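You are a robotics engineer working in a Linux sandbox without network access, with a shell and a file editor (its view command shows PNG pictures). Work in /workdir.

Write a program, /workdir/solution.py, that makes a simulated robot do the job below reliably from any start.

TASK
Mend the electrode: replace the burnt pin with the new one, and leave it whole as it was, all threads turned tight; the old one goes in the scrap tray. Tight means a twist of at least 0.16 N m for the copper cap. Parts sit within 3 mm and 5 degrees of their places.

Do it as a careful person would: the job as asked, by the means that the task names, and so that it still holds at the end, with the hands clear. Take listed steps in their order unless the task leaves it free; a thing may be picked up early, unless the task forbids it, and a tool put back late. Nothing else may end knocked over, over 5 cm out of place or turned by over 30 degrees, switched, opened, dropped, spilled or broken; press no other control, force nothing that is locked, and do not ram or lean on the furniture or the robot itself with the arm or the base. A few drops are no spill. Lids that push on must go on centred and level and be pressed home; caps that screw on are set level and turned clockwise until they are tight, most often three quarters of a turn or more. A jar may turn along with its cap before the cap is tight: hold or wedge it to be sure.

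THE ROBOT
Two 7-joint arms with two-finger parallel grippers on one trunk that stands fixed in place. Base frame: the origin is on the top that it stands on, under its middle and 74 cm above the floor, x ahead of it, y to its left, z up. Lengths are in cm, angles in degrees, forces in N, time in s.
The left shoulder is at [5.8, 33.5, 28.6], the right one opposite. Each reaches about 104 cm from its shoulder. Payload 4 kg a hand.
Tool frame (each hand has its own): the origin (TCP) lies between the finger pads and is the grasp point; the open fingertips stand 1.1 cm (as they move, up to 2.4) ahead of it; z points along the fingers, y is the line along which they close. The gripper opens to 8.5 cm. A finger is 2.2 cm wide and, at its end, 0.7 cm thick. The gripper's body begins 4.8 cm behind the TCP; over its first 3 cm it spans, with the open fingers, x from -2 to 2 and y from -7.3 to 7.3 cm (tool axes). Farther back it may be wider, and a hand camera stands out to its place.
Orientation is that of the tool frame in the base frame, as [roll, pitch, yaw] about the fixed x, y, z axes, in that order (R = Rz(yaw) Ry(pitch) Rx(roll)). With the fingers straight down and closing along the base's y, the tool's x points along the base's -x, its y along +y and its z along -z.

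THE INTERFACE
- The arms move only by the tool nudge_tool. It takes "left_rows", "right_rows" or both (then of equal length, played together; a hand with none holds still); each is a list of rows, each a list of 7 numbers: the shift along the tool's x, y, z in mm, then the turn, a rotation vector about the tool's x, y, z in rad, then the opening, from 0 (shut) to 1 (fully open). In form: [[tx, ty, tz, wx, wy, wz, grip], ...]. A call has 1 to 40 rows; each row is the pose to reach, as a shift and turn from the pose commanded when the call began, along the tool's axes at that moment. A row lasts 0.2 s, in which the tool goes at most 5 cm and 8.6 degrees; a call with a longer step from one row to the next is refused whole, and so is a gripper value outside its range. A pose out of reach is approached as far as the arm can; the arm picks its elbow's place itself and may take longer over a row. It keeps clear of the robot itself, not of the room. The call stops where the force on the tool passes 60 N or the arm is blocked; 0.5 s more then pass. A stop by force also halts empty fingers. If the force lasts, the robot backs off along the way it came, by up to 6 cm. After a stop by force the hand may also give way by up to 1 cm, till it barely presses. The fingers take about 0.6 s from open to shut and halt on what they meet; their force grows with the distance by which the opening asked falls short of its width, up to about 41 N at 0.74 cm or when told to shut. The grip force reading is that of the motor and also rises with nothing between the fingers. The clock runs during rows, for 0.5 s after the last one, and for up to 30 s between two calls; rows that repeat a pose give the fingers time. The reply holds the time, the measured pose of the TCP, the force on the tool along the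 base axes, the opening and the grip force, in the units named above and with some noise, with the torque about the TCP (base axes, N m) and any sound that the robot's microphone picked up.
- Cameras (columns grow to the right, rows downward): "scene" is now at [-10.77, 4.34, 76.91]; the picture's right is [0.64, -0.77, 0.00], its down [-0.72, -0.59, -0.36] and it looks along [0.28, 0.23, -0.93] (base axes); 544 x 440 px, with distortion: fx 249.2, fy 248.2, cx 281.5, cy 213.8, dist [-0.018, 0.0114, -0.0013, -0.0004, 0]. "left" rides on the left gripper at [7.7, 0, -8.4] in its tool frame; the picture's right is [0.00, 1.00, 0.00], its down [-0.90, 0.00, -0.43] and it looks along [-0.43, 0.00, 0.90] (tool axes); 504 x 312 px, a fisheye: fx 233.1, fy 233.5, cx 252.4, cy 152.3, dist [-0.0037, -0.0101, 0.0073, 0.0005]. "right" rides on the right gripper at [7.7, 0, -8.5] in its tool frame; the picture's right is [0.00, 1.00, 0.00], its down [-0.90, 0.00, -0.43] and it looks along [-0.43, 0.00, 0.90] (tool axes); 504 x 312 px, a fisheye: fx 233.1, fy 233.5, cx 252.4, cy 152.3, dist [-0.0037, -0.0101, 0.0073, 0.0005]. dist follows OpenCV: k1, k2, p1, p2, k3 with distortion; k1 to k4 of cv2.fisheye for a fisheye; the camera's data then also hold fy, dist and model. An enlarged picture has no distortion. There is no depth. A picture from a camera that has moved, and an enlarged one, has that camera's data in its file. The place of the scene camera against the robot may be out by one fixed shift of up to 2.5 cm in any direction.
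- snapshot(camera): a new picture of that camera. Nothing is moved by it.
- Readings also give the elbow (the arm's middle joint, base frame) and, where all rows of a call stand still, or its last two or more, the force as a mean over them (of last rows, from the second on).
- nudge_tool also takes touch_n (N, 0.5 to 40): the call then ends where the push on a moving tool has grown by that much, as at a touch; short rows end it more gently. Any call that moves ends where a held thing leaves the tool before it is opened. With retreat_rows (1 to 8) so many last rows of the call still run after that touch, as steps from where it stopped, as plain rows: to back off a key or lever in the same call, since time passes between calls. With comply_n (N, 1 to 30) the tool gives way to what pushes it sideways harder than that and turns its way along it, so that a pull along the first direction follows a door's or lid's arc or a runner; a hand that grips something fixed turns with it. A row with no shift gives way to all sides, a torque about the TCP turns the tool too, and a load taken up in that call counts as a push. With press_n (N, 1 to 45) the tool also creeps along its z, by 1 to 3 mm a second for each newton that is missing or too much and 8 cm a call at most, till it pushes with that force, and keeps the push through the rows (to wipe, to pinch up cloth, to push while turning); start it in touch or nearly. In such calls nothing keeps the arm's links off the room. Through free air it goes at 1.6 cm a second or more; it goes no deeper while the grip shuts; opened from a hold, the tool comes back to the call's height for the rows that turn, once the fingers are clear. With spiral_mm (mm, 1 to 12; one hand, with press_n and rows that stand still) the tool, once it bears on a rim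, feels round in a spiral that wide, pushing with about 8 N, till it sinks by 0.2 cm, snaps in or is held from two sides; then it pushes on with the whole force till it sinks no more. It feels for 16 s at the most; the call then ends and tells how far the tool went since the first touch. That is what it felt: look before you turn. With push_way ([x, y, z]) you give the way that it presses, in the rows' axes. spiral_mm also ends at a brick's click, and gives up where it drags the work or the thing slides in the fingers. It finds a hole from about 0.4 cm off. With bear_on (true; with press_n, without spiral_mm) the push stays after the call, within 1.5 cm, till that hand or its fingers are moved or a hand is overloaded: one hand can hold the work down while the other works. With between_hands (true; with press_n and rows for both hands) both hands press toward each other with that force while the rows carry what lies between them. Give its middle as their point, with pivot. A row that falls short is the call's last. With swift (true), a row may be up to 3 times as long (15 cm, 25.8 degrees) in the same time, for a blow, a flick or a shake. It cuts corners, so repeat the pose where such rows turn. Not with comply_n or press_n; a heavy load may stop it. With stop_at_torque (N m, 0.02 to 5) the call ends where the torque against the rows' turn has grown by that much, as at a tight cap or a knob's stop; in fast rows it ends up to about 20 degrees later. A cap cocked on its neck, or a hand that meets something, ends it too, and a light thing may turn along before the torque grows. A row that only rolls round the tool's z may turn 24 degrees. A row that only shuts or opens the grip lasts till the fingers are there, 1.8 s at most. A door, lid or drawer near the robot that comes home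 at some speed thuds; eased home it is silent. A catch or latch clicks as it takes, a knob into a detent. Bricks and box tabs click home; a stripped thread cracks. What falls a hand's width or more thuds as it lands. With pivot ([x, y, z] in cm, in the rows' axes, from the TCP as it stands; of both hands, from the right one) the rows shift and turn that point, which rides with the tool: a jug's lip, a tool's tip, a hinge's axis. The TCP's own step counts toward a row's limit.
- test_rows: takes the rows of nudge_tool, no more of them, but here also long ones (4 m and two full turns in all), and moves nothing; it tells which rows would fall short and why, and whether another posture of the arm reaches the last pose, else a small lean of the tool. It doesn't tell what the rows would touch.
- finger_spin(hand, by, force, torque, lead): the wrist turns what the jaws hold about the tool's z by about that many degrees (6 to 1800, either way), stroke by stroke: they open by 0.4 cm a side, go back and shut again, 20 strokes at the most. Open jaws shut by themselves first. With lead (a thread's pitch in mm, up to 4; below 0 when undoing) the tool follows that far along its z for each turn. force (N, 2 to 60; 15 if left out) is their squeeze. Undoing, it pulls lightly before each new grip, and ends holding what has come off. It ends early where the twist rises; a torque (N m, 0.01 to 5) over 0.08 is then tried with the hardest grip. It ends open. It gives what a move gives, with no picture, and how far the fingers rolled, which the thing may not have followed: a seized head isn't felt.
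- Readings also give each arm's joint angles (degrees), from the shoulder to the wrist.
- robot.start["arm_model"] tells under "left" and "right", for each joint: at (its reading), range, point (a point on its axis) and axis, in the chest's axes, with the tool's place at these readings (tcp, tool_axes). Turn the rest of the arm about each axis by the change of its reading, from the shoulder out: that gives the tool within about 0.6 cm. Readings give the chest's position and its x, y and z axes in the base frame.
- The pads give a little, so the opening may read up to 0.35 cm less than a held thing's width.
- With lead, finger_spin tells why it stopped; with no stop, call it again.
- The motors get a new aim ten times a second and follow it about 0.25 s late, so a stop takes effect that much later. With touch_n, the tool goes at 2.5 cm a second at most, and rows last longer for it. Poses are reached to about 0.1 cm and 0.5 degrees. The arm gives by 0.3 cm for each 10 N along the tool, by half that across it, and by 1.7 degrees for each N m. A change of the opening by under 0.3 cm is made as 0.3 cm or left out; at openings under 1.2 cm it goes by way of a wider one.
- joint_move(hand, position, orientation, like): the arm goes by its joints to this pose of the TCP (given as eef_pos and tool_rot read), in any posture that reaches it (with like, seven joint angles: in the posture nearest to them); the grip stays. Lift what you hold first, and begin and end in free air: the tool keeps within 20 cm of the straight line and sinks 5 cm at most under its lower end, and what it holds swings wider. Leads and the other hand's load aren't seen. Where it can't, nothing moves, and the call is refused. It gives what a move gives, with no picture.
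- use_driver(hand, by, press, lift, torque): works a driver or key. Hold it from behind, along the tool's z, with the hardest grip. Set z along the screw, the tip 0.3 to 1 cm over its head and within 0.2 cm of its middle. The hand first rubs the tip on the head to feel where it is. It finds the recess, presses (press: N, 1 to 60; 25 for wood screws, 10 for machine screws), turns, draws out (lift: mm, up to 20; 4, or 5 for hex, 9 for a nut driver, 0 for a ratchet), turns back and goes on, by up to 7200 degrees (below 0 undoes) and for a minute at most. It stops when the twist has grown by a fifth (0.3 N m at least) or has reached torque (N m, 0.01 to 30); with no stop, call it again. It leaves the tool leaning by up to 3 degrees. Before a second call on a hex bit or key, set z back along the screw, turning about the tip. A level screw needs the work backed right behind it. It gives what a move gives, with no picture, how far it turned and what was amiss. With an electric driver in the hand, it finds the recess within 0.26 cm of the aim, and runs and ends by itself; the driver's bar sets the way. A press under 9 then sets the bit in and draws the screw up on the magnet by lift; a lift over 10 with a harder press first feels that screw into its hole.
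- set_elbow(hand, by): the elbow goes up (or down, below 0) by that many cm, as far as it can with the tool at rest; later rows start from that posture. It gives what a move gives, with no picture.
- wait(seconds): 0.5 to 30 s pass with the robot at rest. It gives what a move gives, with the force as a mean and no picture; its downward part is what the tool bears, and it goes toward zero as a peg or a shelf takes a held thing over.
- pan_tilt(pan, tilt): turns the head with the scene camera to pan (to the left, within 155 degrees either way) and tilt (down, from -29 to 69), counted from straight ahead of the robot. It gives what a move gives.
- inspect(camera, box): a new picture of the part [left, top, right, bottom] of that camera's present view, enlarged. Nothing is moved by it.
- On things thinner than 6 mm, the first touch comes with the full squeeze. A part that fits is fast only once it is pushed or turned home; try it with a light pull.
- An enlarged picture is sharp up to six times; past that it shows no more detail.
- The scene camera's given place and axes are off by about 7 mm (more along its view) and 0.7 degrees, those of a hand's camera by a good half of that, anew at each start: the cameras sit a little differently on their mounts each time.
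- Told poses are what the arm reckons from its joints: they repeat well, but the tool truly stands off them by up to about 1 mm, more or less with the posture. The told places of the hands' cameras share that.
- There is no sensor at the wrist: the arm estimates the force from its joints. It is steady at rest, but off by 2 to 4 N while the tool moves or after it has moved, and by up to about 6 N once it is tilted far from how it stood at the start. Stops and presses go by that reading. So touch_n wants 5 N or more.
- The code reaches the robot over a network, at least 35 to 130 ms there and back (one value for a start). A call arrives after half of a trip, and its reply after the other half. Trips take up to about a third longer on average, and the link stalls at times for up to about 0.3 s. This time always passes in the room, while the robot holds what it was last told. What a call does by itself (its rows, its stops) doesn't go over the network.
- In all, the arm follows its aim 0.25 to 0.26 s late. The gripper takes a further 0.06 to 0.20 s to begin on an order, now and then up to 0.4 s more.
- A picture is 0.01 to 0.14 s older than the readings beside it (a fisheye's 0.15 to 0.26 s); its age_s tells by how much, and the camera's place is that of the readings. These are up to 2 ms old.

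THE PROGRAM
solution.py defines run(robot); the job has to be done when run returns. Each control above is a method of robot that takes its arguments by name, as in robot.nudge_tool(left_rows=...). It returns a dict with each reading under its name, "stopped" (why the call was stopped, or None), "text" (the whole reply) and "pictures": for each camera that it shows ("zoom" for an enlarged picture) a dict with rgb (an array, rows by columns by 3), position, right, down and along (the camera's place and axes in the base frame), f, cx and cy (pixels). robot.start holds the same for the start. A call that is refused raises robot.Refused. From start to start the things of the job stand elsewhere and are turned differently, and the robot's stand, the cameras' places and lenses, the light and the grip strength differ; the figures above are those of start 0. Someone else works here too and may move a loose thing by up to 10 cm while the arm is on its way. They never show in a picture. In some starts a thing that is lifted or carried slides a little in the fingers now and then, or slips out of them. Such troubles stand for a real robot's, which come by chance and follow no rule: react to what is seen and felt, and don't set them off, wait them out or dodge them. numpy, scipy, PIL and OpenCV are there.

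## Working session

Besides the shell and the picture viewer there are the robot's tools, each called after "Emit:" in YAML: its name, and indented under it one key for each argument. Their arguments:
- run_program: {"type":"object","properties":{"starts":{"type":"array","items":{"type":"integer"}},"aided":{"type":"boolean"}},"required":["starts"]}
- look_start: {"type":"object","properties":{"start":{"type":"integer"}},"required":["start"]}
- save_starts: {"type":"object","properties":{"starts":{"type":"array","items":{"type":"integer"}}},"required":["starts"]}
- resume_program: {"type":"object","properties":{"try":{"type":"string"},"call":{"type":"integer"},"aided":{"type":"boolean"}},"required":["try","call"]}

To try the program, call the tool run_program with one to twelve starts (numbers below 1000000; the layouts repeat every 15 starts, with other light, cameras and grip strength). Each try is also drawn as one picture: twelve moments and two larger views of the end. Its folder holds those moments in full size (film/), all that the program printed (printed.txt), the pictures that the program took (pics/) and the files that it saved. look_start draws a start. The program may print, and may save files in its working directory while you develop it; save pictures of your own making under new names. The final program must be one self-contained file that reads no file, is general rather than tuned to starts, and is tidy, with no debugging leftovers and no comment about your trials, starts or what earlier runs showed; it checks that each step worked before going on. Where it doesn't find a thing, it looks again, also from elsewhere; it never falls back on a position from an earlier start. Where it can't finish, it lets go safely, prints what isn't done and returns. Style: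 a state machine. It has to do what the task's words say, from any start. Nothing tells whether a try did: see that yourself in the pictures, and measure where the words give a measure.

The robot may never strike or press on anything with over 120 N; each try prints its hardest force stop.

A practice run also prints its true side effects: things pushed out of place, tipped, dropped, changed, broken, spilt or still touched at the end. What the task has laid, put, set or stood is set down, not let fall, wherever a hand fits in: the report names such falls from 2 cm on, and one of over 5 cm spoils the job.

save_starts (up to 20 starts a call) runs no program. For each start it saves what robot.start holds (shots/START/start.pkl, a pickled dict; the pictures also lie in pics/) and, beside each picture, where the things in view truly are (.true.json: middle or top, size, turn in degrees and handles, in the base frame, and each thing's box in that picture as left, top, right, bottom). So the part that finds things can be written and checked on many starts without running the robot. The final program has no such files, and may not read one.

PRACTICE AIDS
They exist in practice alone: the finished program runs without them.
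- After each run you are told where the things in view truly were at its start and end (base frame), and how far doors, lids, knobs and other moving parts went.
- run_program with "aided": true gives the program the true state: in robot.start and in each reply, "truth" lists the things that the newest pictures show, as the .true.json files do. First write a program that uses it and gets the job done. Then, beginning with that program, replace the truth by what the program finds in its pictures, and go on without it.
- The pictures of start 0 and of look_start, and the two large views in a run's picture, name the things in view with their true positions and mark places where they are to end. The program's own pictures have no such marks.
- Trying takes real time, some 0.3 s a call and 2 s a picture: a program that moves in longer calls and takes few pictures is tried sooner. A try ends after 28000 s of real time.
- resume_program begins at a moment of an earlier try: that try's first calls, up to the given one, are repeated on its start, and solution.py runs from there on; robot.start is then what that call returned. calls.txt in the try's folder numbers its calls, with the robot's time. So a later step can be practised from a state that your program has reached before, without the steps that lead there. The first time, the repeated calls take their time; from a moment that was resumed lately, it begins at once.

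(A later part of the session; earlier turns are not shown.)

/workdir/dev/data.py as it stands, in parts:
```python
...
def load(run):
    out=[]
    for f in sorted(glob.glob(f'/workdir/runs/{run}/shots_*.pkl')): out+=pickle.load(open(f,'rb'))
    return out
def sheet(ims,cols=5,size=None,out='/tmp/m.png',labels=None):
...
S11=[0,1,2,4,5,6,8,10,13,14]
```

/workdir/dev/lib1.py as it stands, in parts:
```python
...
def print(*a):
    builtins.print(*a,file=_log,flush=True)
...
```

```bash
cd /workdir; cat dev/aided1.py; cat dev/data.py; cat dev/lg.sh; cat dev/mont.py; diff <(cat dev/lib1.py) solution.py
```

```text
def tipz(w): return 2.4-1.3*(w/8.5)**2
def hand_points(w):
    t=tipz(w); pts=[]
    def box(x0,x1,y0,y1,z0,z1,d=1.0):
        g=np.meshgrid(*[np.linspace(a,b,int(np.ceil(abs(b-a)/d))+1) for a,b in((x0,x1),(y0,y1),(z0,z1))]); p=np.stack(g,-1).reshape(-1,3)
        pts.append(p); pts.append(p*[1,-1,1])
    box(-1.1,1.1,w/2,w/2+.7,t-1,t,.7); box(-1.1,1.1,w/2,w/2+1.6,t-3.7,t-1.2); box(-2,2,w/2+.3,w/2+2.4,-4.8,t-3.7)
    box(-2,2,0,6.2+w/8,-9,-5,1.5); box(-5.5,4,0,4,-17,-8.5,2); box(6.3,10,0,1.5,-11.5,-7.8,1.5); box(4,7.7,0,5,-17,-14,2)
    return np.vstack(pts)
def dbox(p,c,half):
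    q=np.abs(p-c)-half; return np.linalg.norm(np.maximum(q,0),axis=1)+np.minimum(q.max(1),0)
def dcyl(p,c,r,h):
    q=np.stack([np.hypot(p[:,0]-c[0],p[:,1]-c[1])-r,p[:,2]-h],1); return np.linalg.norm(np.maximum(q,0),axis=1)+np.minimum(q.max(1),0)
def clear(A,p,az,w,E,top,others):
    P=hand_points(w)@orient(az).T+p
    d=[dcyl(P,E,1.7,top).min(),dbox(P,[E[0],E[1],4.3],[.6,3.8,.6]).min(),dcyl(P,[6,33],5,80).min()-1,dcyl(P,[6,-33],5,80).min()-1,dcyl(P,[0,0],5,12).min()-1,dbox(P,[0,0,9],[7.5,3,2.5]).min()-1,dcyl(P,[-2,0],3,80).min()-1]
    d+=[dcyl(P,o,r,h).min() for o,r,h in others]
    return min(d)
def best_az(A,p,w,E,top,others,cands=None,pref=None):
    rad=A.radial(p); out=[]
    for az in (cands if cands is not None else range(-180,180,10)):
        rel=wrap(az-rad)
        if abs(rel)>140: continue
        out.append((min(clear(A,np.array(p),az,w,E,top,others),2.0)-abs(wrap(az-(30*A.sign if pref is None else pref)))/300,az))
    out.sort(reverse=True); print('az',out[:3]); return out[0][1]
def settle(A,p,R=None):
    A.go(p,R,step=1.5,hold=2)
    e=np.array(p)-A.get('eef_pos')
    if np.abs(e).max()>0.04:
        A.p=A.p-e; A.go(p,R,hold=2)
def look(A,tag,P=None,half=4.5):
    r=A.robot.snapshot(camera=A.name) if P is None else None
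    if r: A.keep(r,tag,A.name); tru=r
    else: tru=dict(truth=A.zoom_at(tag,P,half)['truth'])
    print('LOOK',tag,'tcp',A.get('eef_pos')); tr(tru); return tru
def inhand(A,tag):
    if A.get('grip_width')<0.3: A.robot.wait(seconds=2); look(A,'LOST'); builtins.print('LOST at',tag); raise SystemExit
    pic=A.zoom(tag,[190,150,314,274]); print('LOOK',tag,'tcp',A.get('eef_pos')); tr(pic); return pic
def rollposes(A,p,R,deg):
    n=int(np.ceil(abs(deg)/20)); return [(p,R@Rot.from_rotvec([0,0,np.radians(deg*k/n)]).as_matrix()) for k in range(1,n+1)]
def playg(A,items,**kw):
    rows=[[*(A.R.T@(p-A.p)*10).tolist(),*Rot.from_matrix(A.R.T@R).as_rotvec().tolist(),g] for p,R,g in items]
    A.r=A.robot.nudge_tool(**{A.name+'_rows':rows},**kw); A.show('pg'); A.p,A.R,A.grip=items[-1]
    if A.r['stopped'] or 'out of reach' in A.r['text'] or 'press_n' in kw: A.sync(); return False
    return True
UP=np.array([0,0,1.0])
def run(robot):
    L=Hand(robot,'left'); Rr=Hand(robot,'right')
    try: job(robot,L,Rr)
    except SystemExit: pass
    finally: L.dump(); Rr.dump()
def job(robot,L,Rr):
    E=where(robot.start,'copper cap')*[1,1,0]; P=where(robot.start,'pin')
    A,B=(Rr,L) if E[1]>5 else (L,Rr)
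    B.ready([30,-62*B.sign,34],-40*B.sign)
    A.ready([28,-5*A.sign,28],0)
    a0=0 if A is Rr else -120
    A.go(E+UP*17,orient(a0),grip=0.55); look(A,'e',E+UP*8)
    z=9.45
    settle(A,E+UP*z)
    for k in range(16):
        p=A.p; R=A.R
        A.setgrip(0.0,3); f0=A.get('force')[2]; z0=A.get('eef_pos')[2]
        ps=rollposes(A,p,R,-120); R1=ps[-1][1]
        playg(A,[(q,S,0.0) for q,S in ps]+[(p+UP*.4,R1,0.0)]*3)
        print('pull',k,round(A.get('force')[2]-f0,1),round(A.get('eef_pos')[2]-z0,2))
        if A.get('eef_pos')[2]-z0>0.3: break
        p=p+UP*.05
        playg(A,[(p,R1,0.0),(p,R1,0.52)]+[(q,S,0.52) for q,S in rollposes(A,p,R1,120)])
    A.go(E+UP*17.5,step=0.7); inhand(A,'capheld')
    spot=np.array([E[0]+8.5,E[1]+(7 if P[1]<E[1] else -8),0]) if E[0]<17 else np.array([9,12,0.])
    az=best_az(A,spot+UP*2.8,4.5,E,11.9,[(P,.7,5.6)])
    A.go(spot+UP*17.5,orient(az),step=3); inhand(A,'capheld')
    A.go(spot+UP*4.5,step=2.5); inhand(A,'capheld')
    A.go(spot+UP*2.0,step=0.2,hold=0,touch_n=5)
    A.setgrip(0.55); A.go(spot+UP*17.5,grip=0.55); look(A,'capdown',spot+UP*1.7,4)
    A.go(E+UP*17,orient(0),grip=0.3); look(A,'bare',E+UP*8); settle(A,E+UP*11.45); A.setgrip(0.0); inhand(A,'oldgrip')
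    A.go(E+UP*15,step=0.7); inhand(A,'oldheld')
    r=look(A,'full'); T=where(r,'scrap tray')*[1,1,0]
    A.go(T+[2,0,13],orient(180),step=3); inhand(A,'oldheld')
    A.go(T+[2,0,9],lean(180,40),step=3); inhand(A,'oldheld')
    A.go(T+[2,0,5.2],step=1); A.setgrip(0.3,2); look(A,'laid')
    A.go(T+[5,0,14]); A.go(T+[2,0,18],orient(90*A.sign))
    r=look(A,'full')
    try: P=where(r,'pin')
    except IndexError: pass
    for k in range(3):
        if np.linalg.norm(P[:2]-A.base)<25: return
        az=best_az(A,P*[1,1,0]+UP*5.15,2.6,E,7.8,[(spot,1.7,3.5)])
        A.go(P*[1,1,0]+UP*16,orient(az),grip=0.3); r=look(A,'pin'); Q=where(r,'pin')*[1,1,0]
        if np.linalg.norm(Q[:2]-P[:2])>.3: builtins.print('pin moved early',P,Q); P=Q; continue
        P=Q; A.go(P+UP*10); r=look(A,'pin10'); Q=where(r,'pin')*[1,1,0]
        if np.linalg.norm(Q[:2]-P[:2])>.3: builtins.print('pin moved',P,Q); A.go(P+UP*16); P=Q; continue
        settle(A,P+UP*5.15); A.setgrip(0.0)
        if A.get('grip_width')>.5: break
        builtins.print('pin moved late'); A.setgrip(0.3); A.go(P+UP*16); P=where(look(A,'full'),'pin')
    inhand(A,'newgrip')
    A.go(P+UP*15,step=2); inhand(A,'newheld')
    A.go(E+UP*15,step=3); pic=inhand(A,'newheld')
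    c=where(pic,'pin'); off=A.get('eef_pos')-(c-UP*2.8); print('off',off)
    settle(A,E+UP*8.2+off*[0,0,1])
    A.go(E+UP*6.0+off*[0,0,1],step=0.2,hold=0,touch_n=7); inhand(A,'inserted')
    A.setgrip(0.3); A.go(E+UP*17.5); look(A,'seated',E+UP*8)
    for k in range(3):
        az=best_az(A,spot+UP*2.8,4.5,E,11.9,[])
        A.go(spot+UP*17.5,orient(az),grip=0.6); r=look(A,'cap')
        t=[t for t in r['truth'] if t['name']=='copper cap'][0]; C=np.array(t['centre'])*[1,1,0]; spot=C
        az=best_az(A,C+UP*2.8,4.5,E,11.9,[],cands=[t['yaw']-90+60*k for k in range(6)])
        A.go(C+UP*17.5,orient(az)); look(A,'cap17'); A.go(C+UP*12); look(A,'cap12'); A.go(C+UP*7); r=look(A,'cap7')
        if np.linalg.norm(where(r,'copper cap')[:2]-C[:2])>.3: builtins.print('cap moved',C,where(r,'copper cap')); A.go(C+UP*17.5); continue
        settle(A,C+UP*2.75); A.setgrip(0.0)
        if A.get('grip_width')>2: break
        builtins.print('cap moved late'); A.setgrip(0.6); A.go(C+UP*17.5)
    inhand(A,'capgrip')
    A.go(C+UP*17,step=2); inhand(A,'capheld')
    A.go(E+UP*17,orient(a0+120),step=3); pic=inhand(A,'capheld')
    c=where(pic,'copper cap'); off=A.get('eef_pos')-(c-UP*1.75); print('off',off)
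    settle(A,E+UP*12.6+off*[0,0,1])
    A.go(E+UP*6.7+off*[0,0,1],step=0.3,hold=0,touch_n=7); inhand(A,'capon')
    A.setgrip(0.0,3)
    p=E+UP*A.p[2]
    for k in range(14):
        R=A.R
        ok=playg(A,[(p-UP*.12,R,0.0)]+[(q,S,0.0) for q,S in rollposes(A,p-UP*.12,R,120)],stop_at_torque=0.3)
        if k<2 or not ok: inhand(A,'screw')
        if not ok: break
        p=p-UP*.05; R1=A.R
        playg(A,[(p,R1,0.0),(p,R1,0.52)]+[(q,S,0.52) for q,S in rollposes(A,p,R1,-120)]+[(p,R,0.0)]*3)
    A.setgrip(0.0,4)
    A.setgrip(0.6); A.go(E+UP*20); look(A,'end',E+UP*8)
import pickle,glob,numpy as np
from PIL import Image, ImageDraw
def load(run):
    out=[]
    for f in sorted(glob.glob(f'/workdir/runs/{run}/shots_*.pkl')): out+=pickle.load(open(f,'rb'))
    return out
def sheet(ims,cols=5,size=None,out='/tmp/m.png',labels=None):
    ims=[Image.fromarray(np.ascontiguousarray(i).astype(np.uint8)) for i in ims]
    if size: ims=[i.resize((size,int(i.height*size/i.width)),Image.LANCZOS) for i in ims]
    w=max(i.width for i in ims); h=max(i.height for i in ims); rows=(len(ims)+cols-1)//cols
    W=Image.new('RGB',(w*min(cols,len(ims)),h*rows)); d=ImageDraw.Draw(W)
    for k,i in enumerate(ims):
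        W.paste(i,((k%cols)*w,(k//cols)*h))
        if labels: d.text(((k%cols)*w+3,(k//cols)*h+3),str(labels[k]),fill=(255,255,0))
    W.save(out)
S11=[0,1,2,4,5,6,8,10,13,14]
#!/bin/bash
sed 's/ q \[.*//; s/; the commanded pose.*//; s/rot \[[^]]*, \([^],]*\)\]/az \1/' /workdir/runs/$1/log.txt | cut -c1-170
import sys,glob
from PIL import Image, ImageDraw
def mont(fs,out='/tmp/m.png',cols=3,scale=1.0):
    ims=[Image.open(f).convert('RGB') for f in fs]
    if scale!=1: ims=[i.resize((int(i.width*scale),int(i.height*scale)),Image.LANCZOS) for i in ims]
    w=max(i.width for i in ims); h=max(i.height for i in ims)
    rows=(len(ims)+cols-1)//cols
    W=Image.new('RGB',(w*min(cols,len(ims)),h*rows))
    d=ImageDraw.Draw(W)
    for k,(i,f) in enumerate(zip(ims,fs)):
        W.paste(i,((k%cols)*w,(k//cols)*h)); d.text(((k%cols)*w+3,(k//cols)*h+3),'/'.join(f.split('/')[-3:]).replace('/pics',''),fill=(255,255,0))
    W.save(out)
if __name__=='__main__':
    a=sys.argv[1:]; cols=3; scale=1.0; out='/tmp/m.png'
    while a and a[0].startswith('-'):
        if a[0]=='-c': cols=int(a[1])
        if a[0]=='-s': scale=float(a[1])
        if a[0]=='-o': out=a[1]
        a=a[2:]
    mont(a,out,cols,scale)
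92a93,99
> def run(robot):
>     A=Hand(robot,'right')
>     A.roll(85); A.setgrip(0.0,3)
>     for k in range(26):
>         A.roll(3,); A.setgrip(0.0,3)
>         if k%3==2: tr(robot.snapshot(camera='right'),('copper cap',))
>     A.setgrip(0.6); tr(robot.snapshot(camera='right'),('copper cap',))
```

Emit:
resume_program:
  try: "014_start1"
  call: 118
  aided: true

```text
start 1: the program ran to its end; ended at 273 s after 64 calls; force stops 0; side effects: none; picture: runs/015_start1/film.png
truly, at the start (base frame, cm): pin middle [18.5, 1.3, 2.8], turned -58.0 degrees; copper cap middle [14.5, 8.0, 8.5], turned 90.0 degrees; burnt pin middle [14.5, 8.0, 9.1], turned 90.0 degrees; scrap top [15.5, -8.0, 0.4], turned 90.0 degrees; scrap tray middle [15.5, -8.0, 1.4], turned 90.0 degrees; pin stand middle [16.5, 23.0, 0.8], turned 90.0 degrees
truly, at the end (base frame, cm): pin middle [14.5, 8.0, 9.1], turned -59.0 degrees; copper cap middle [14.5, 8.0, 8.5], turned -30.0 degrees; burnt pin middle [17.1, -8.1, 1.1], turned -95.0 degrees; scrap top [15.5, -8.0, 0.4], turned 90.0 degrees; pin stand middle [16.5, 23.0, 0.8], turned 90.0 degrees; scrap tray middle [15.5, -8.0, 1.4], turned 90.0 degrees; electrode leaflet middle [-21.8, 4.2, 13.3], turned 99.0 degrees
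```

```bash
cd /workdir; bash dev/lg.sh 015_start1 | awk 'NR%2==0 || /copper|>>/'
```

```text
go t 219.3 p [14.69, 8.1, 10.18] az 35.0 F [2.9, 1.8, 0.1] T [-0.24, -0.18, -0.04] w 3.01 gf 33.7
go t 221.2 p [14.69, 8.1, 10.18] az 31.8 F [3.7, 1.0, 0.2] T [-0.19, 0.1, 0.1] w 3.01 gf 33.6
go t 223.2 p [14.7, 8.09, 10.18] az 29.0 F [4.4, 2.4, 0.4] T [-0.46, 0.09, 0.07] w 3.01 gf 33.9
go t 225.2 p [14.7, 8.09, 10.18] az 26.0 F [3.0, 2.9, -0.6] T [-0.41, -0.07, 0.09] w 3.01 gf 33.2
       copper cap [14.5, 8.0, 8.5] yaw -4.0 tilt 0 [6.7, 10.2]
go t 226.1 p [14.7, 8.09, 10.18] az 23.0 F [3.7, 0.8, -0.3] T [-0.05, -0.05, 0.17] w 3.01 gf 33.4
go t 228.1 p [14.7, 8.08, 10.18] az 20.3 F [4.9, 3.1, 0.1] T [-0.5, 0.19, 0.16] w 3.01 gf 33.5
go t 230.0 p [14.7, 8.08, 10.18] az 17.4 F [2.9, 3.4, -0.8] T [-0.39, 0.09, 0.05] w 3.01 gf 33.3
       copper cap [14.5, 8.0, 8.5] yaw -13.0 tilt 0 [6.7, 10.2]
go t 233.3 p [14.7, 8.07, 10.18] az 14.3 F [5.5, 2.2, 0.1] T [-0.23, 0.23, 0.23] w 3.01 gf 33.8
go t 235.3 p [14.7, 8.06, 10.18] az 11.4 F [4.2, 0.5, 1.1] T [-0.1, 0.09, 0.17] w 3.01 gf 34.0
go t 237.3 p [14.7, 8.06, 10.18] az 8.4 F [5.9, 2.4, 0.9] T [-0.27, 0.34, 0.22] w 3.01 gf 33.7
       copper cap [14.5, 8.0, 8.5] yaw -22.0 tilt 0 [6.7, 10.2]
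go t 238.2 p [14.7, 8.05, 10.17] az 5.7 F [5.4, 3.9, -0.4] T [-0.52, 0.22, 0.3] w 3.01 gf 33.3
go t 240.2 p [14.7, 8.05, 10.17] az 2.4 F [5.8, 0.2, -0.9] T [-0.26, 0.27, 0.4] w 3.01 gf 33.2
go t 242.2 p [14.68, 8.05, 10.14] az -0.4 F [5.9, -1.1, -0.3] T [0.0, 0.25, 0.3] w 3.01 gf 33.8
       copper cap [14.5, 8.0, 8.5] yaw -30.0 tilt 0 [6.7, 10.2]
go t 245.4 p [14.64, 8.05, 10.14] az -2.3 F [5.1, 1.0, -1.6] T [-0.29, 0.08, 0.91] w 3.04 gf 33.7
go t 247.4 p [14.62, 8.05, 10.14] az -5.6 F [5.4, 2.1, -0.7] T [-0.45, 0.26, 0.97] w 3.12 gf 34.0
go t 249.4 p [14.6, 8.06, 10.14] az -8.8 F [4.2, 2.2, -0.2] T [-0.32, 0.18, 0.58] w 3.2 gf 33.7
       copper cap [14.5, 8.0, 8.5] yaw -31.0 tilt 0 [6.7, 10.2]
go t 250.3 p [14.59, 8.07, 10.11] az -11.6 F [4.6, 1.6, -1.9] T [-0.22, 0.21, 0.76] w 3.28 gf 33.8
go t 252.2 p [14.57, 8.07, 10.11] az -14.7 F [3.8, -0.2, -1.2] T [0.08, -0.04, 0.76] w 3.33 gf 34.0
go t 254.2 p [14.55, 8.09, 10.11] az -17.7 F [3.1, 2.2, -1.8] T [-0.23, 0.18, 0.54] w 3.36 gf 33.9
       copper cap [14.5, 8.0, 8.5] yaw -31.0 tilt 0 [6.7, 10.2]
go t 257.5 p [14.55, 8.09, 10.11] az -20.7 F [2.5, 1.2, 0.1] T [-0.27, 0.19, 0.76] w 3.39 gf 33.9
go t 259.4 p [14.55, 8.09, 10.1] az -24.1 F [3.8, 0.8, 0.4] T [-0.15, 0.1, 0.41] w 3.44 gf 34.0
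go t 261.4 p [14.55, 8.1, 10.11] az -27.1 F [1.2, 1.0, 0.0] T [-0.2, 0.01, 0.37] w 3.44 gf 34.2
       copper cap [14.5, 8.0, 8.5] yaw -31.0 tilt 0 [6.7, 10.2]
go t 262.4 p [14.55, 8.1, 10.11] az -30.4 F [2.8, 1.0, -0.3] T [-0.07, 0.09, 0.38] w 3.44 gf 34.4
go t 264.4 p [14.55, 8.1, 10.11] az -33.1 F [4.3, 1.5, 0.0] T [-0.23, 0.24, 0.34] w 3.44 gf 33.4
go t 266.5 p [14.57, 8.1, 10.11] az -36.4 F [1.9, 3.8, 0.0] T [-0.29, 0.27, 0.2] w 3.44 gf 33.9
       copper cap [14.5, 8.0, 8.5] yaw -31.0 tilt 0 [6.7, 10.2]
go t 269.8 p [14.58, 8.08, 10.11] az -39.5 F [2.4, 4.3, 0.1] T [-0.45, -0.07, 0.3] w 3.39 gf 33.3
go t 271.8 p [14.61, 8.05, 10.12] az -42.7 F [4.0, 1.7, -0.1] T [-0.13, 0.33, 0.09] w 3.39 gf 34.1
       copper cap [14.5, 8.0, 8.5] yaw -30.0 tilt 0 [6.7, 10.2]
```

```bash
cd /workdir/dev; python -c "
from data import *
s=load('011_start1'); print([(p['tag'],p['rgb'].shape[:2]) for p in s])
sheet([p['rgb'] for p in s if p['tag'] in('survey','e','p','efull')][:9],cols=3,out='/tmp/a.png')
s=load('014_start2'); print([(p['tag'],p['rgb'].shape[:2]) for p in s])
sheet([p['rgb'] for p in s if p['rgb'].shape[0]>400][:20],cols=5,size=330,out='/tmp/b.png',labels=[p['tag'] for p in s if p['rgb'].shape[0]>400][:20])
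"
```

```text
[('survey', (312, 504)), ('survey2', (312, 504)), ('fl', (504, 504)), ('fr', (504, 504)), ('efull', (312, 504)), ('e', (504, 504)), ('efull', (312, 504)), ('e', (504, 504)), ('efull', (312, 504)), ('e', (504, 504)), ('efull', (312, 504)), ('e', (504, 504)), ('efull', (312, 504)), ('e', (504, 504)), ('pfull', (312, 504)), ('p', (504, 504))]
[('e', (504, 504)), ('capheld', (504, 504)), ('capheld', (504, 504)), ('capheld', (504, 504)), ('capdown', (504, 504)), ('bare', (504, 504)), ('oldgrip', (504, 504)), ('oldheld', (504, 504)), ('full', (312, 504)), ('oldheld', (504, 504)), ('oldheld', (504, 504)), ('laid', (312, 504)), ('full', (312, 504)), ('pin', (312, 504)), ('pin10', (312, 504)), ('newgrip', (504, 504)), ('newheld', (504, 504)), ('newheld', (504, 504)), ('inserted', (504, 504)), ('seated', (504, 504)), ('cap', (312, 504)), ('cap17', (312, 504)), ('cap12', (312, 504)), ('cap7', (312, 504)), ('capgrip', (504, 504)), ('capheld', (504, 504)), ('capheld', (504, 504)), ('capon', (504, 504)), ('screw', (504, 504)), ('screw', (504, 504)), ('screw', (504, 504)), ('end', (504, 504))]
```

View /tmp/a.png

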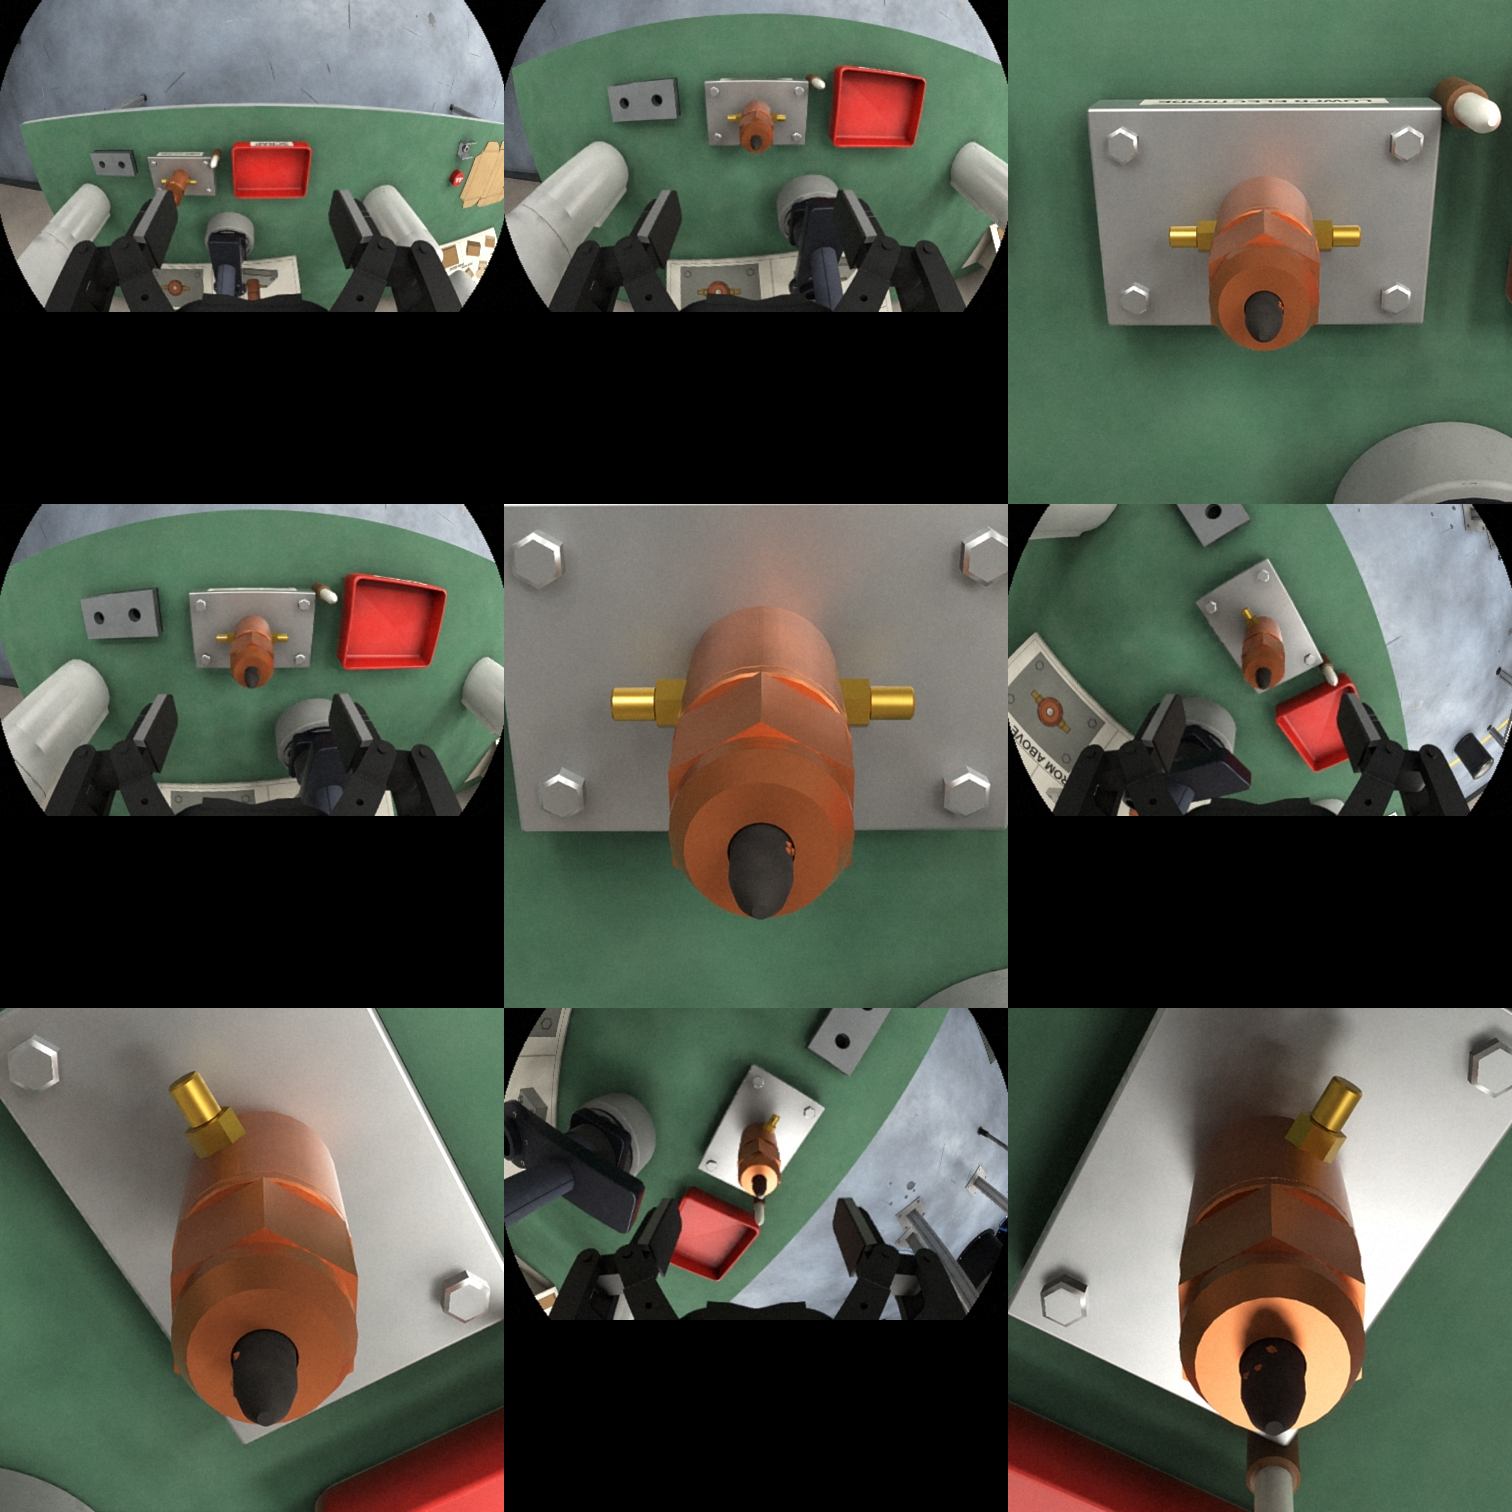

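View /tmp/b.png

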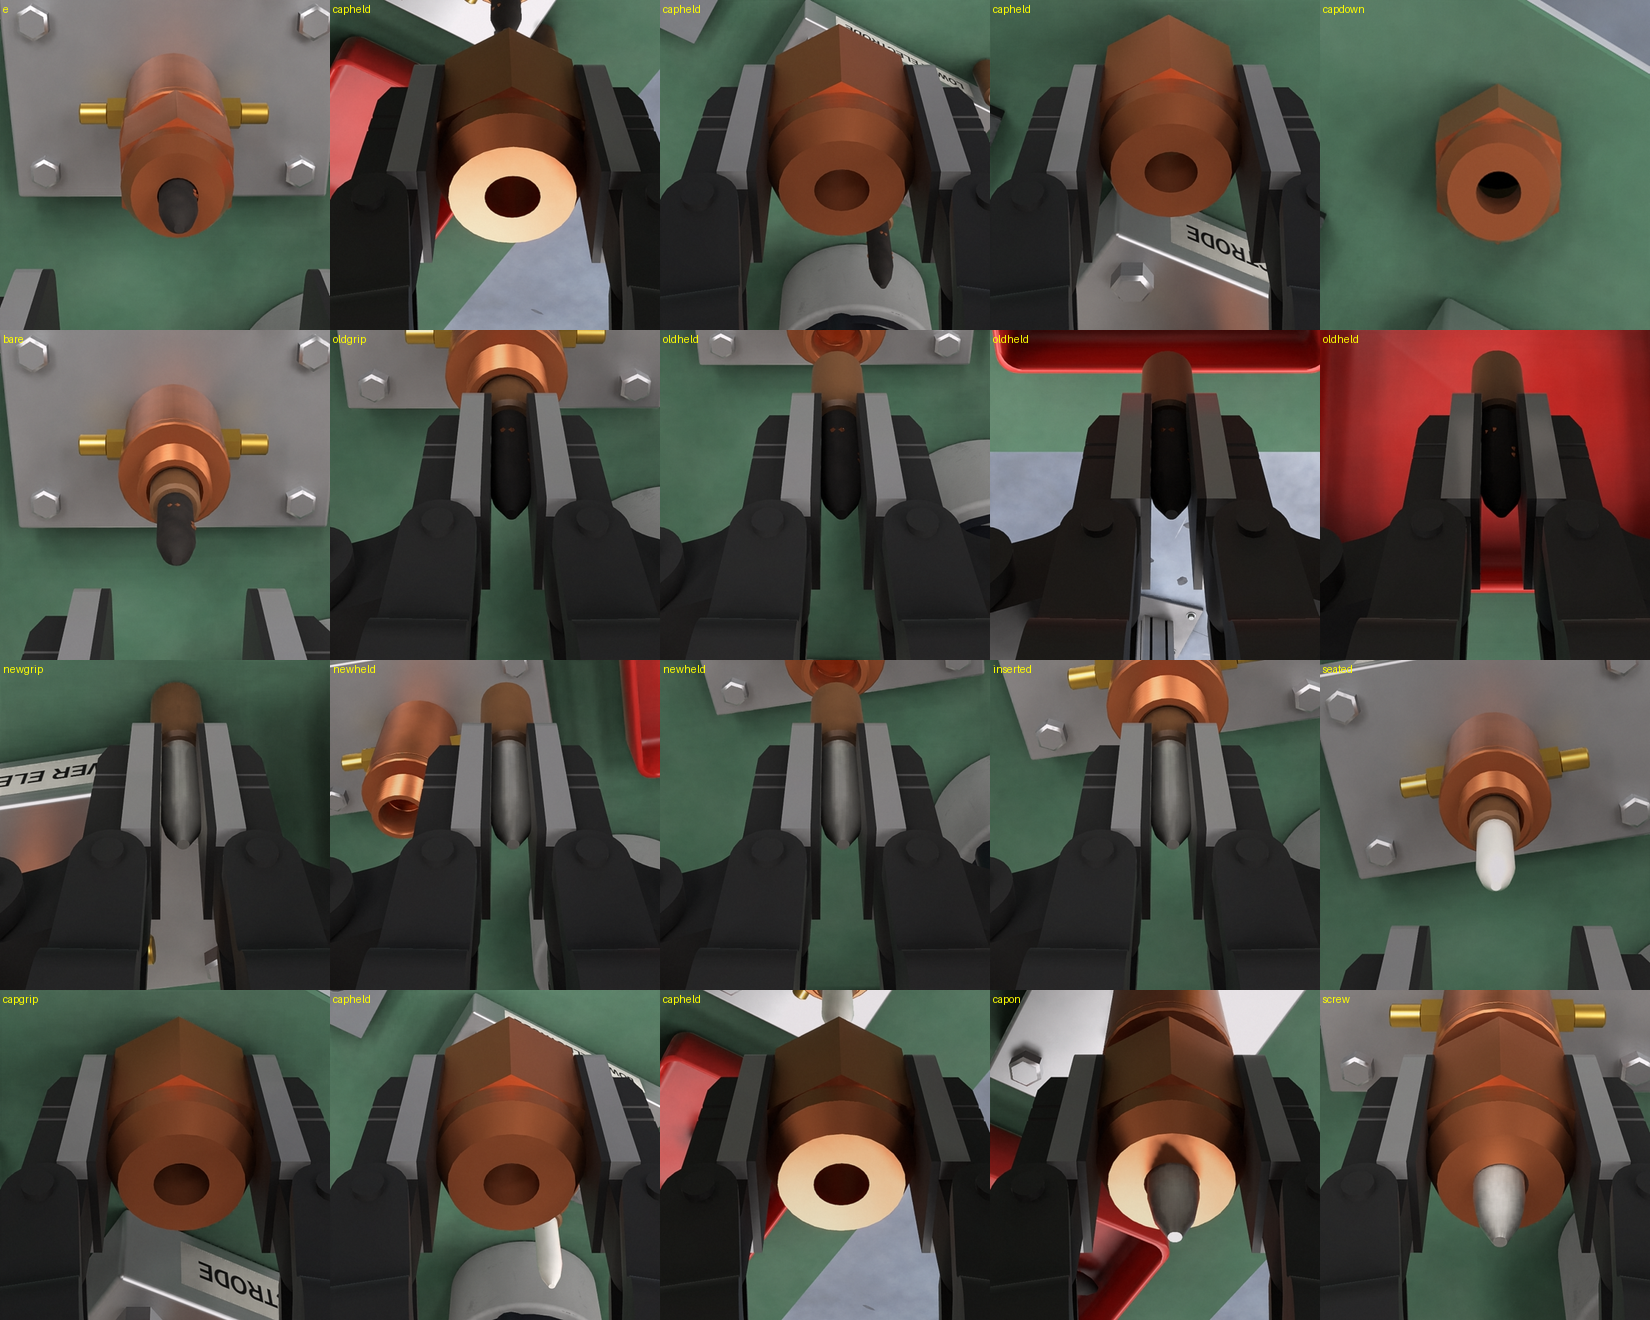

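```bash
cd /workdir/dev; python -c "
from data import *
ims=[];lab=[]
for k in S11[:8]:
    for p in load('011_start%d'%k):
        if p['tag'] in('fl','fr'): ims.append(p['rgb']); lab.append('%d %s %s w%.2f'%(k,p['tag'],p['hand'],p['width']))
sheet(ims,cols=4,size=380,labels=lab)
p=load('011_start0'); print({k:v for k,v in p[0].items() if k not in('rgb','truth')}); print({k:v for k,v in p[2].items() if k not in('rgb','truth')}); print(p[5]['truth'])
"; cat ../start0/pics/000_right.json; cat ../start0/pics/000_scene.json
```

```text
{'position': array([35.8 , -5.02, 36.42]), 'right': array([ 0.0046, -1.    , -0.0014]), 'down': array([-0.902 , -0.0048,  0.4317]), 'along': array([-4.317e-01, -7.000e-04, -9.020e-01]), 'f': 233.1, 'cx': 252.4, 'cy': 152.3, 'fy': 233.5, 'dist': array([-0.0037, -0.0101,  0.0073,  0.0005]), 'model': 'fisheye', 'age_s': 0.235, 'tag': 'survey', 'hand': 'right', 'tcp': array([28.03, -4.99, 28.  ]), 'rot': array([-1.799e+02,  1.000e-01,  2.000e-01]), 'width': array(8.51)}
{'position': array([31.23, 22.93, 32.35]), 'right': array([-0.0062, -1.    ,  0.0015]), 'down': array([-0.904 ,  0.0062,  0.4275]), 'along': array([-0.4275,  0.0013, -0.904 ]), 'f': 931.4, 'cx': 760.8, 'cy': -95.6, 'age_s': 0.232, 'tag': 'fl', 'hand': 'right', 'tcp': array([23.54, 23.  , 23.86]), 'rot': array([179.9,  -0.2,  -0.4]), 'width': array(8.51)}
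[{'name': 'pin', 'centre': [14.7, 25.6, 2.8], 'size': [1.4, 1.4, 5.6], 'yaw': -63.0, 'tilt': 0, 'foot_top_z': [0.0, 5.6]}, {'name': 'copper cap', 'centre': [19.5, 23.0, 8.5], 'size': [3.0, 3.5, 3.5], 'yaw': 90.0, 'tilt': 0, 'foot_top_z': [6.7, 10.2]}, {'name': 'burnt pin', 'centre': [19.5, 23.0, 9.1], 'size': [1.4, 1.4, 5.6], 'yaw': 90.0, 'tilt': 0, 'foot_top_z': [6.3, 11.9]}, {'name': 'scrap', 'top': [20.5, 7.0, 0.4], 'size': [12.4, 9.4], 'yaw': 90.0}, {'name': 'pin stand', 'centre': [21.5, 38.0, 0.8], 'size': [10.0, 5.0, 1.6], 'yaw': 90.0, 'tilt': 0, 'foot_top_z': [0.0, 1.6]}, {'name': 'scrap tray', 'centre': [20.5, 7.0, 1.4], 'size': [13.0, 10.0, 2.8], 'yaw': 90.0, 'tilt': 0, 'foot_top_z': [0.0, 2.8]}, {'name': 'electrode leaflet', 'centre': [-10.2, 28.2, 13.3], 'size': [42.0, 19.3, 26.5], 'yaw': 89.0, 'tilt': 0, 'foot_top_z': [0.0, 26.5]}]
{"position": [29.95, 2.1, 35.87], "right": [0.0001, 1.0, -0.0012], "down": [0.9024, 0.0005, 0.4308], "along": [0.4308, -0.0011, -0.9024], "f": 233.1, "cx": 252.4, "cy": 152.3, "fy": 233.5, "dist": [-0.0037, -0.0101, 0.0073, 0.0005], "model": "fisheye", "age_s": 0.23}{"position": [-10.77, 4.34, 76.91], "right": [0.6384, -0.7697, 0.0], "down": [-0.7174, -0.595, -0.3624], "along": [0.2789, 0.2313, -0.932], "f": 249.2, "cx": 281.5, "cy": 213.8, "fy": 248.2, "dist": [-0.018, 0.0114, -0.0013, -0.0004, 0], "model": "radial", "age_s": 0.092}
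```

View /tmp/m.png

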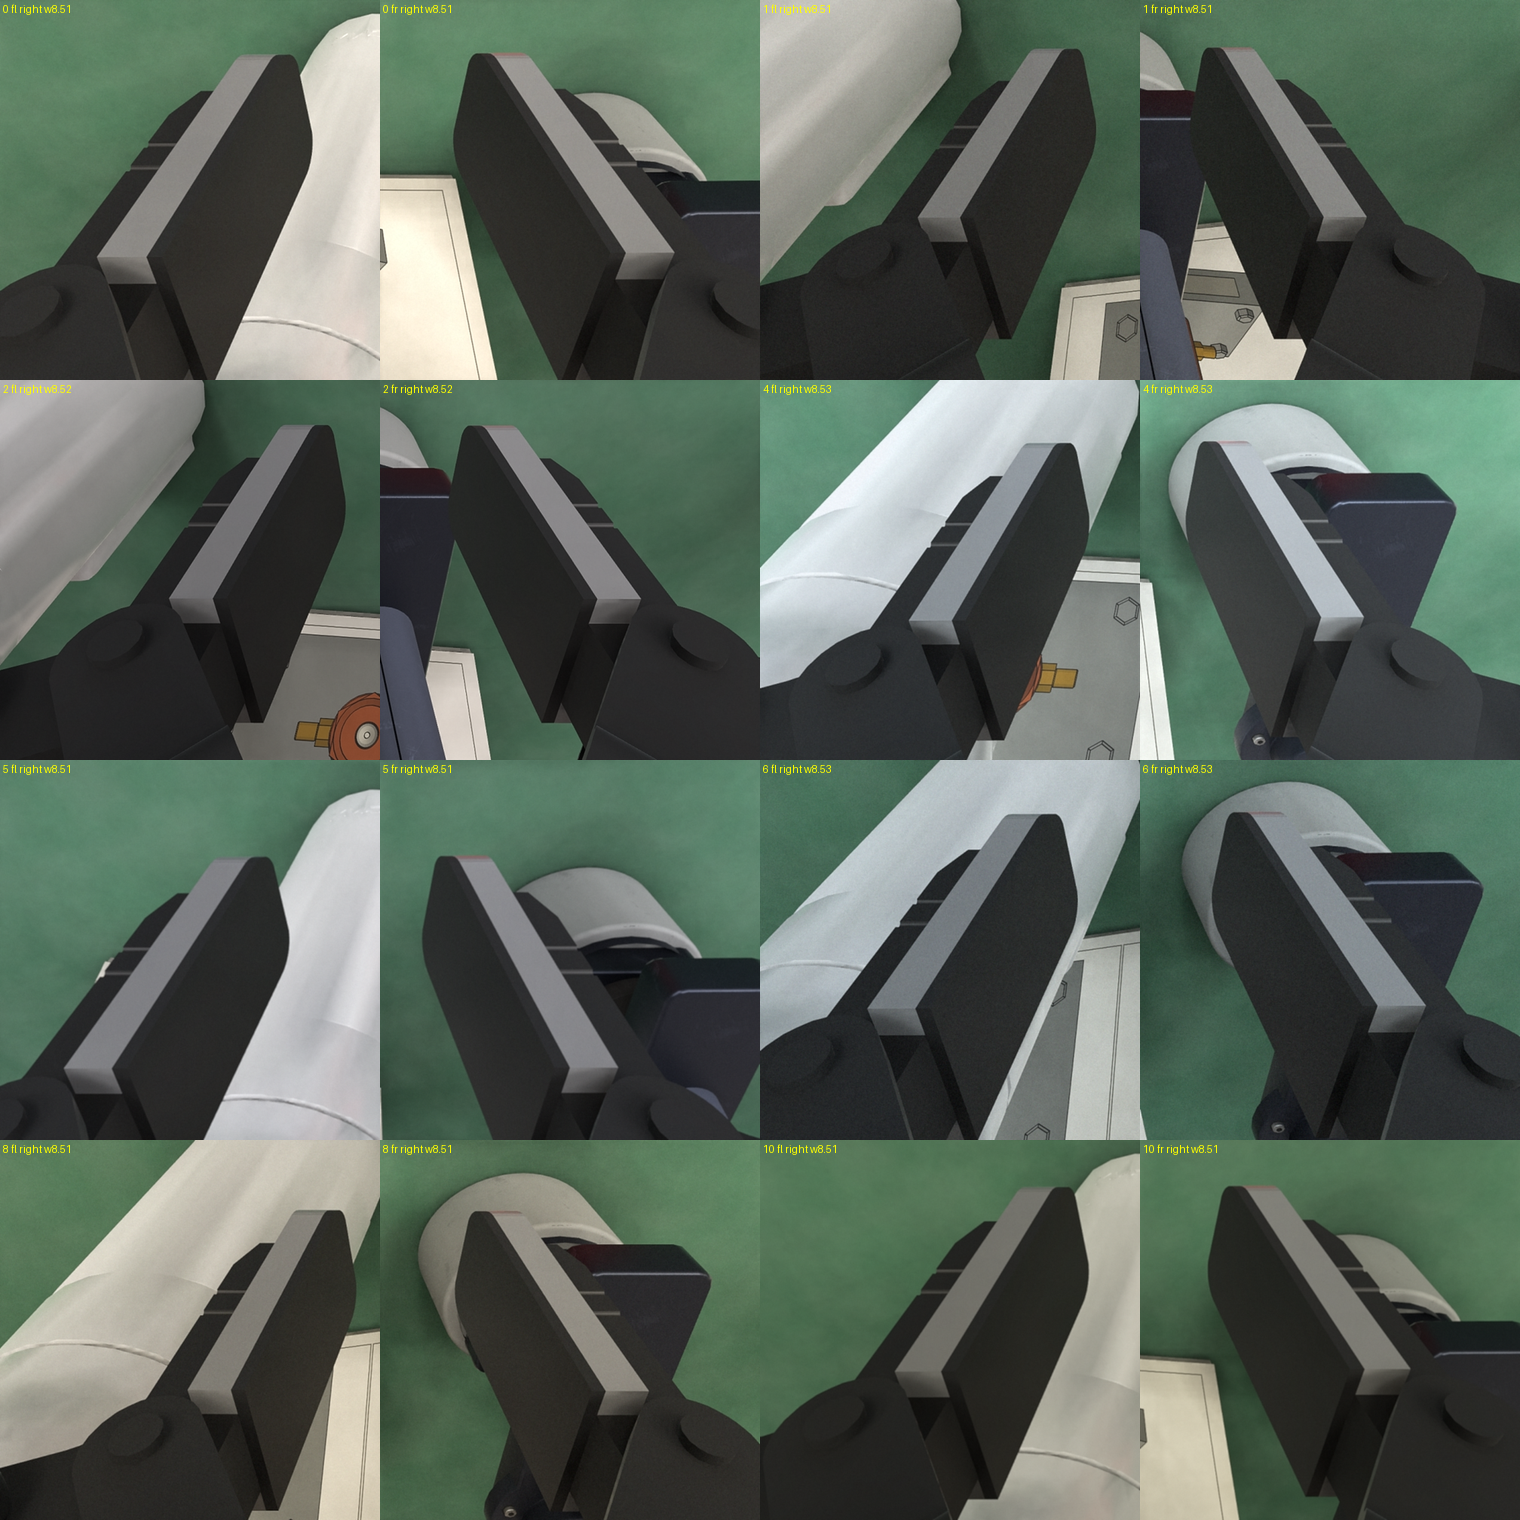

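```bash
cd /workdir; python dev/mont.py -c 3 runs/006_start0/pics/006_zoom.png runs/008_start0/pics/043_zoom.png runs/008_start0/pics/055_zoom.png runs/008_start0/pics/058_zoom.png runs/008_start0/pics/070_zoom.png; cd dev; python -c "
from data import *
ims=[]
for k in (1,4,8): ims+=[p['rgb'] for p in load('011_start%d'%k) if p['tag']=='p']
s=load('014_start4'); ims+=[p['rgb'] for p in s if p['tag'] in('capdown','bare','seated')]
sheet(ims,cols=3,out='/tmp/b.png')
"
```

```text
(no output)
```

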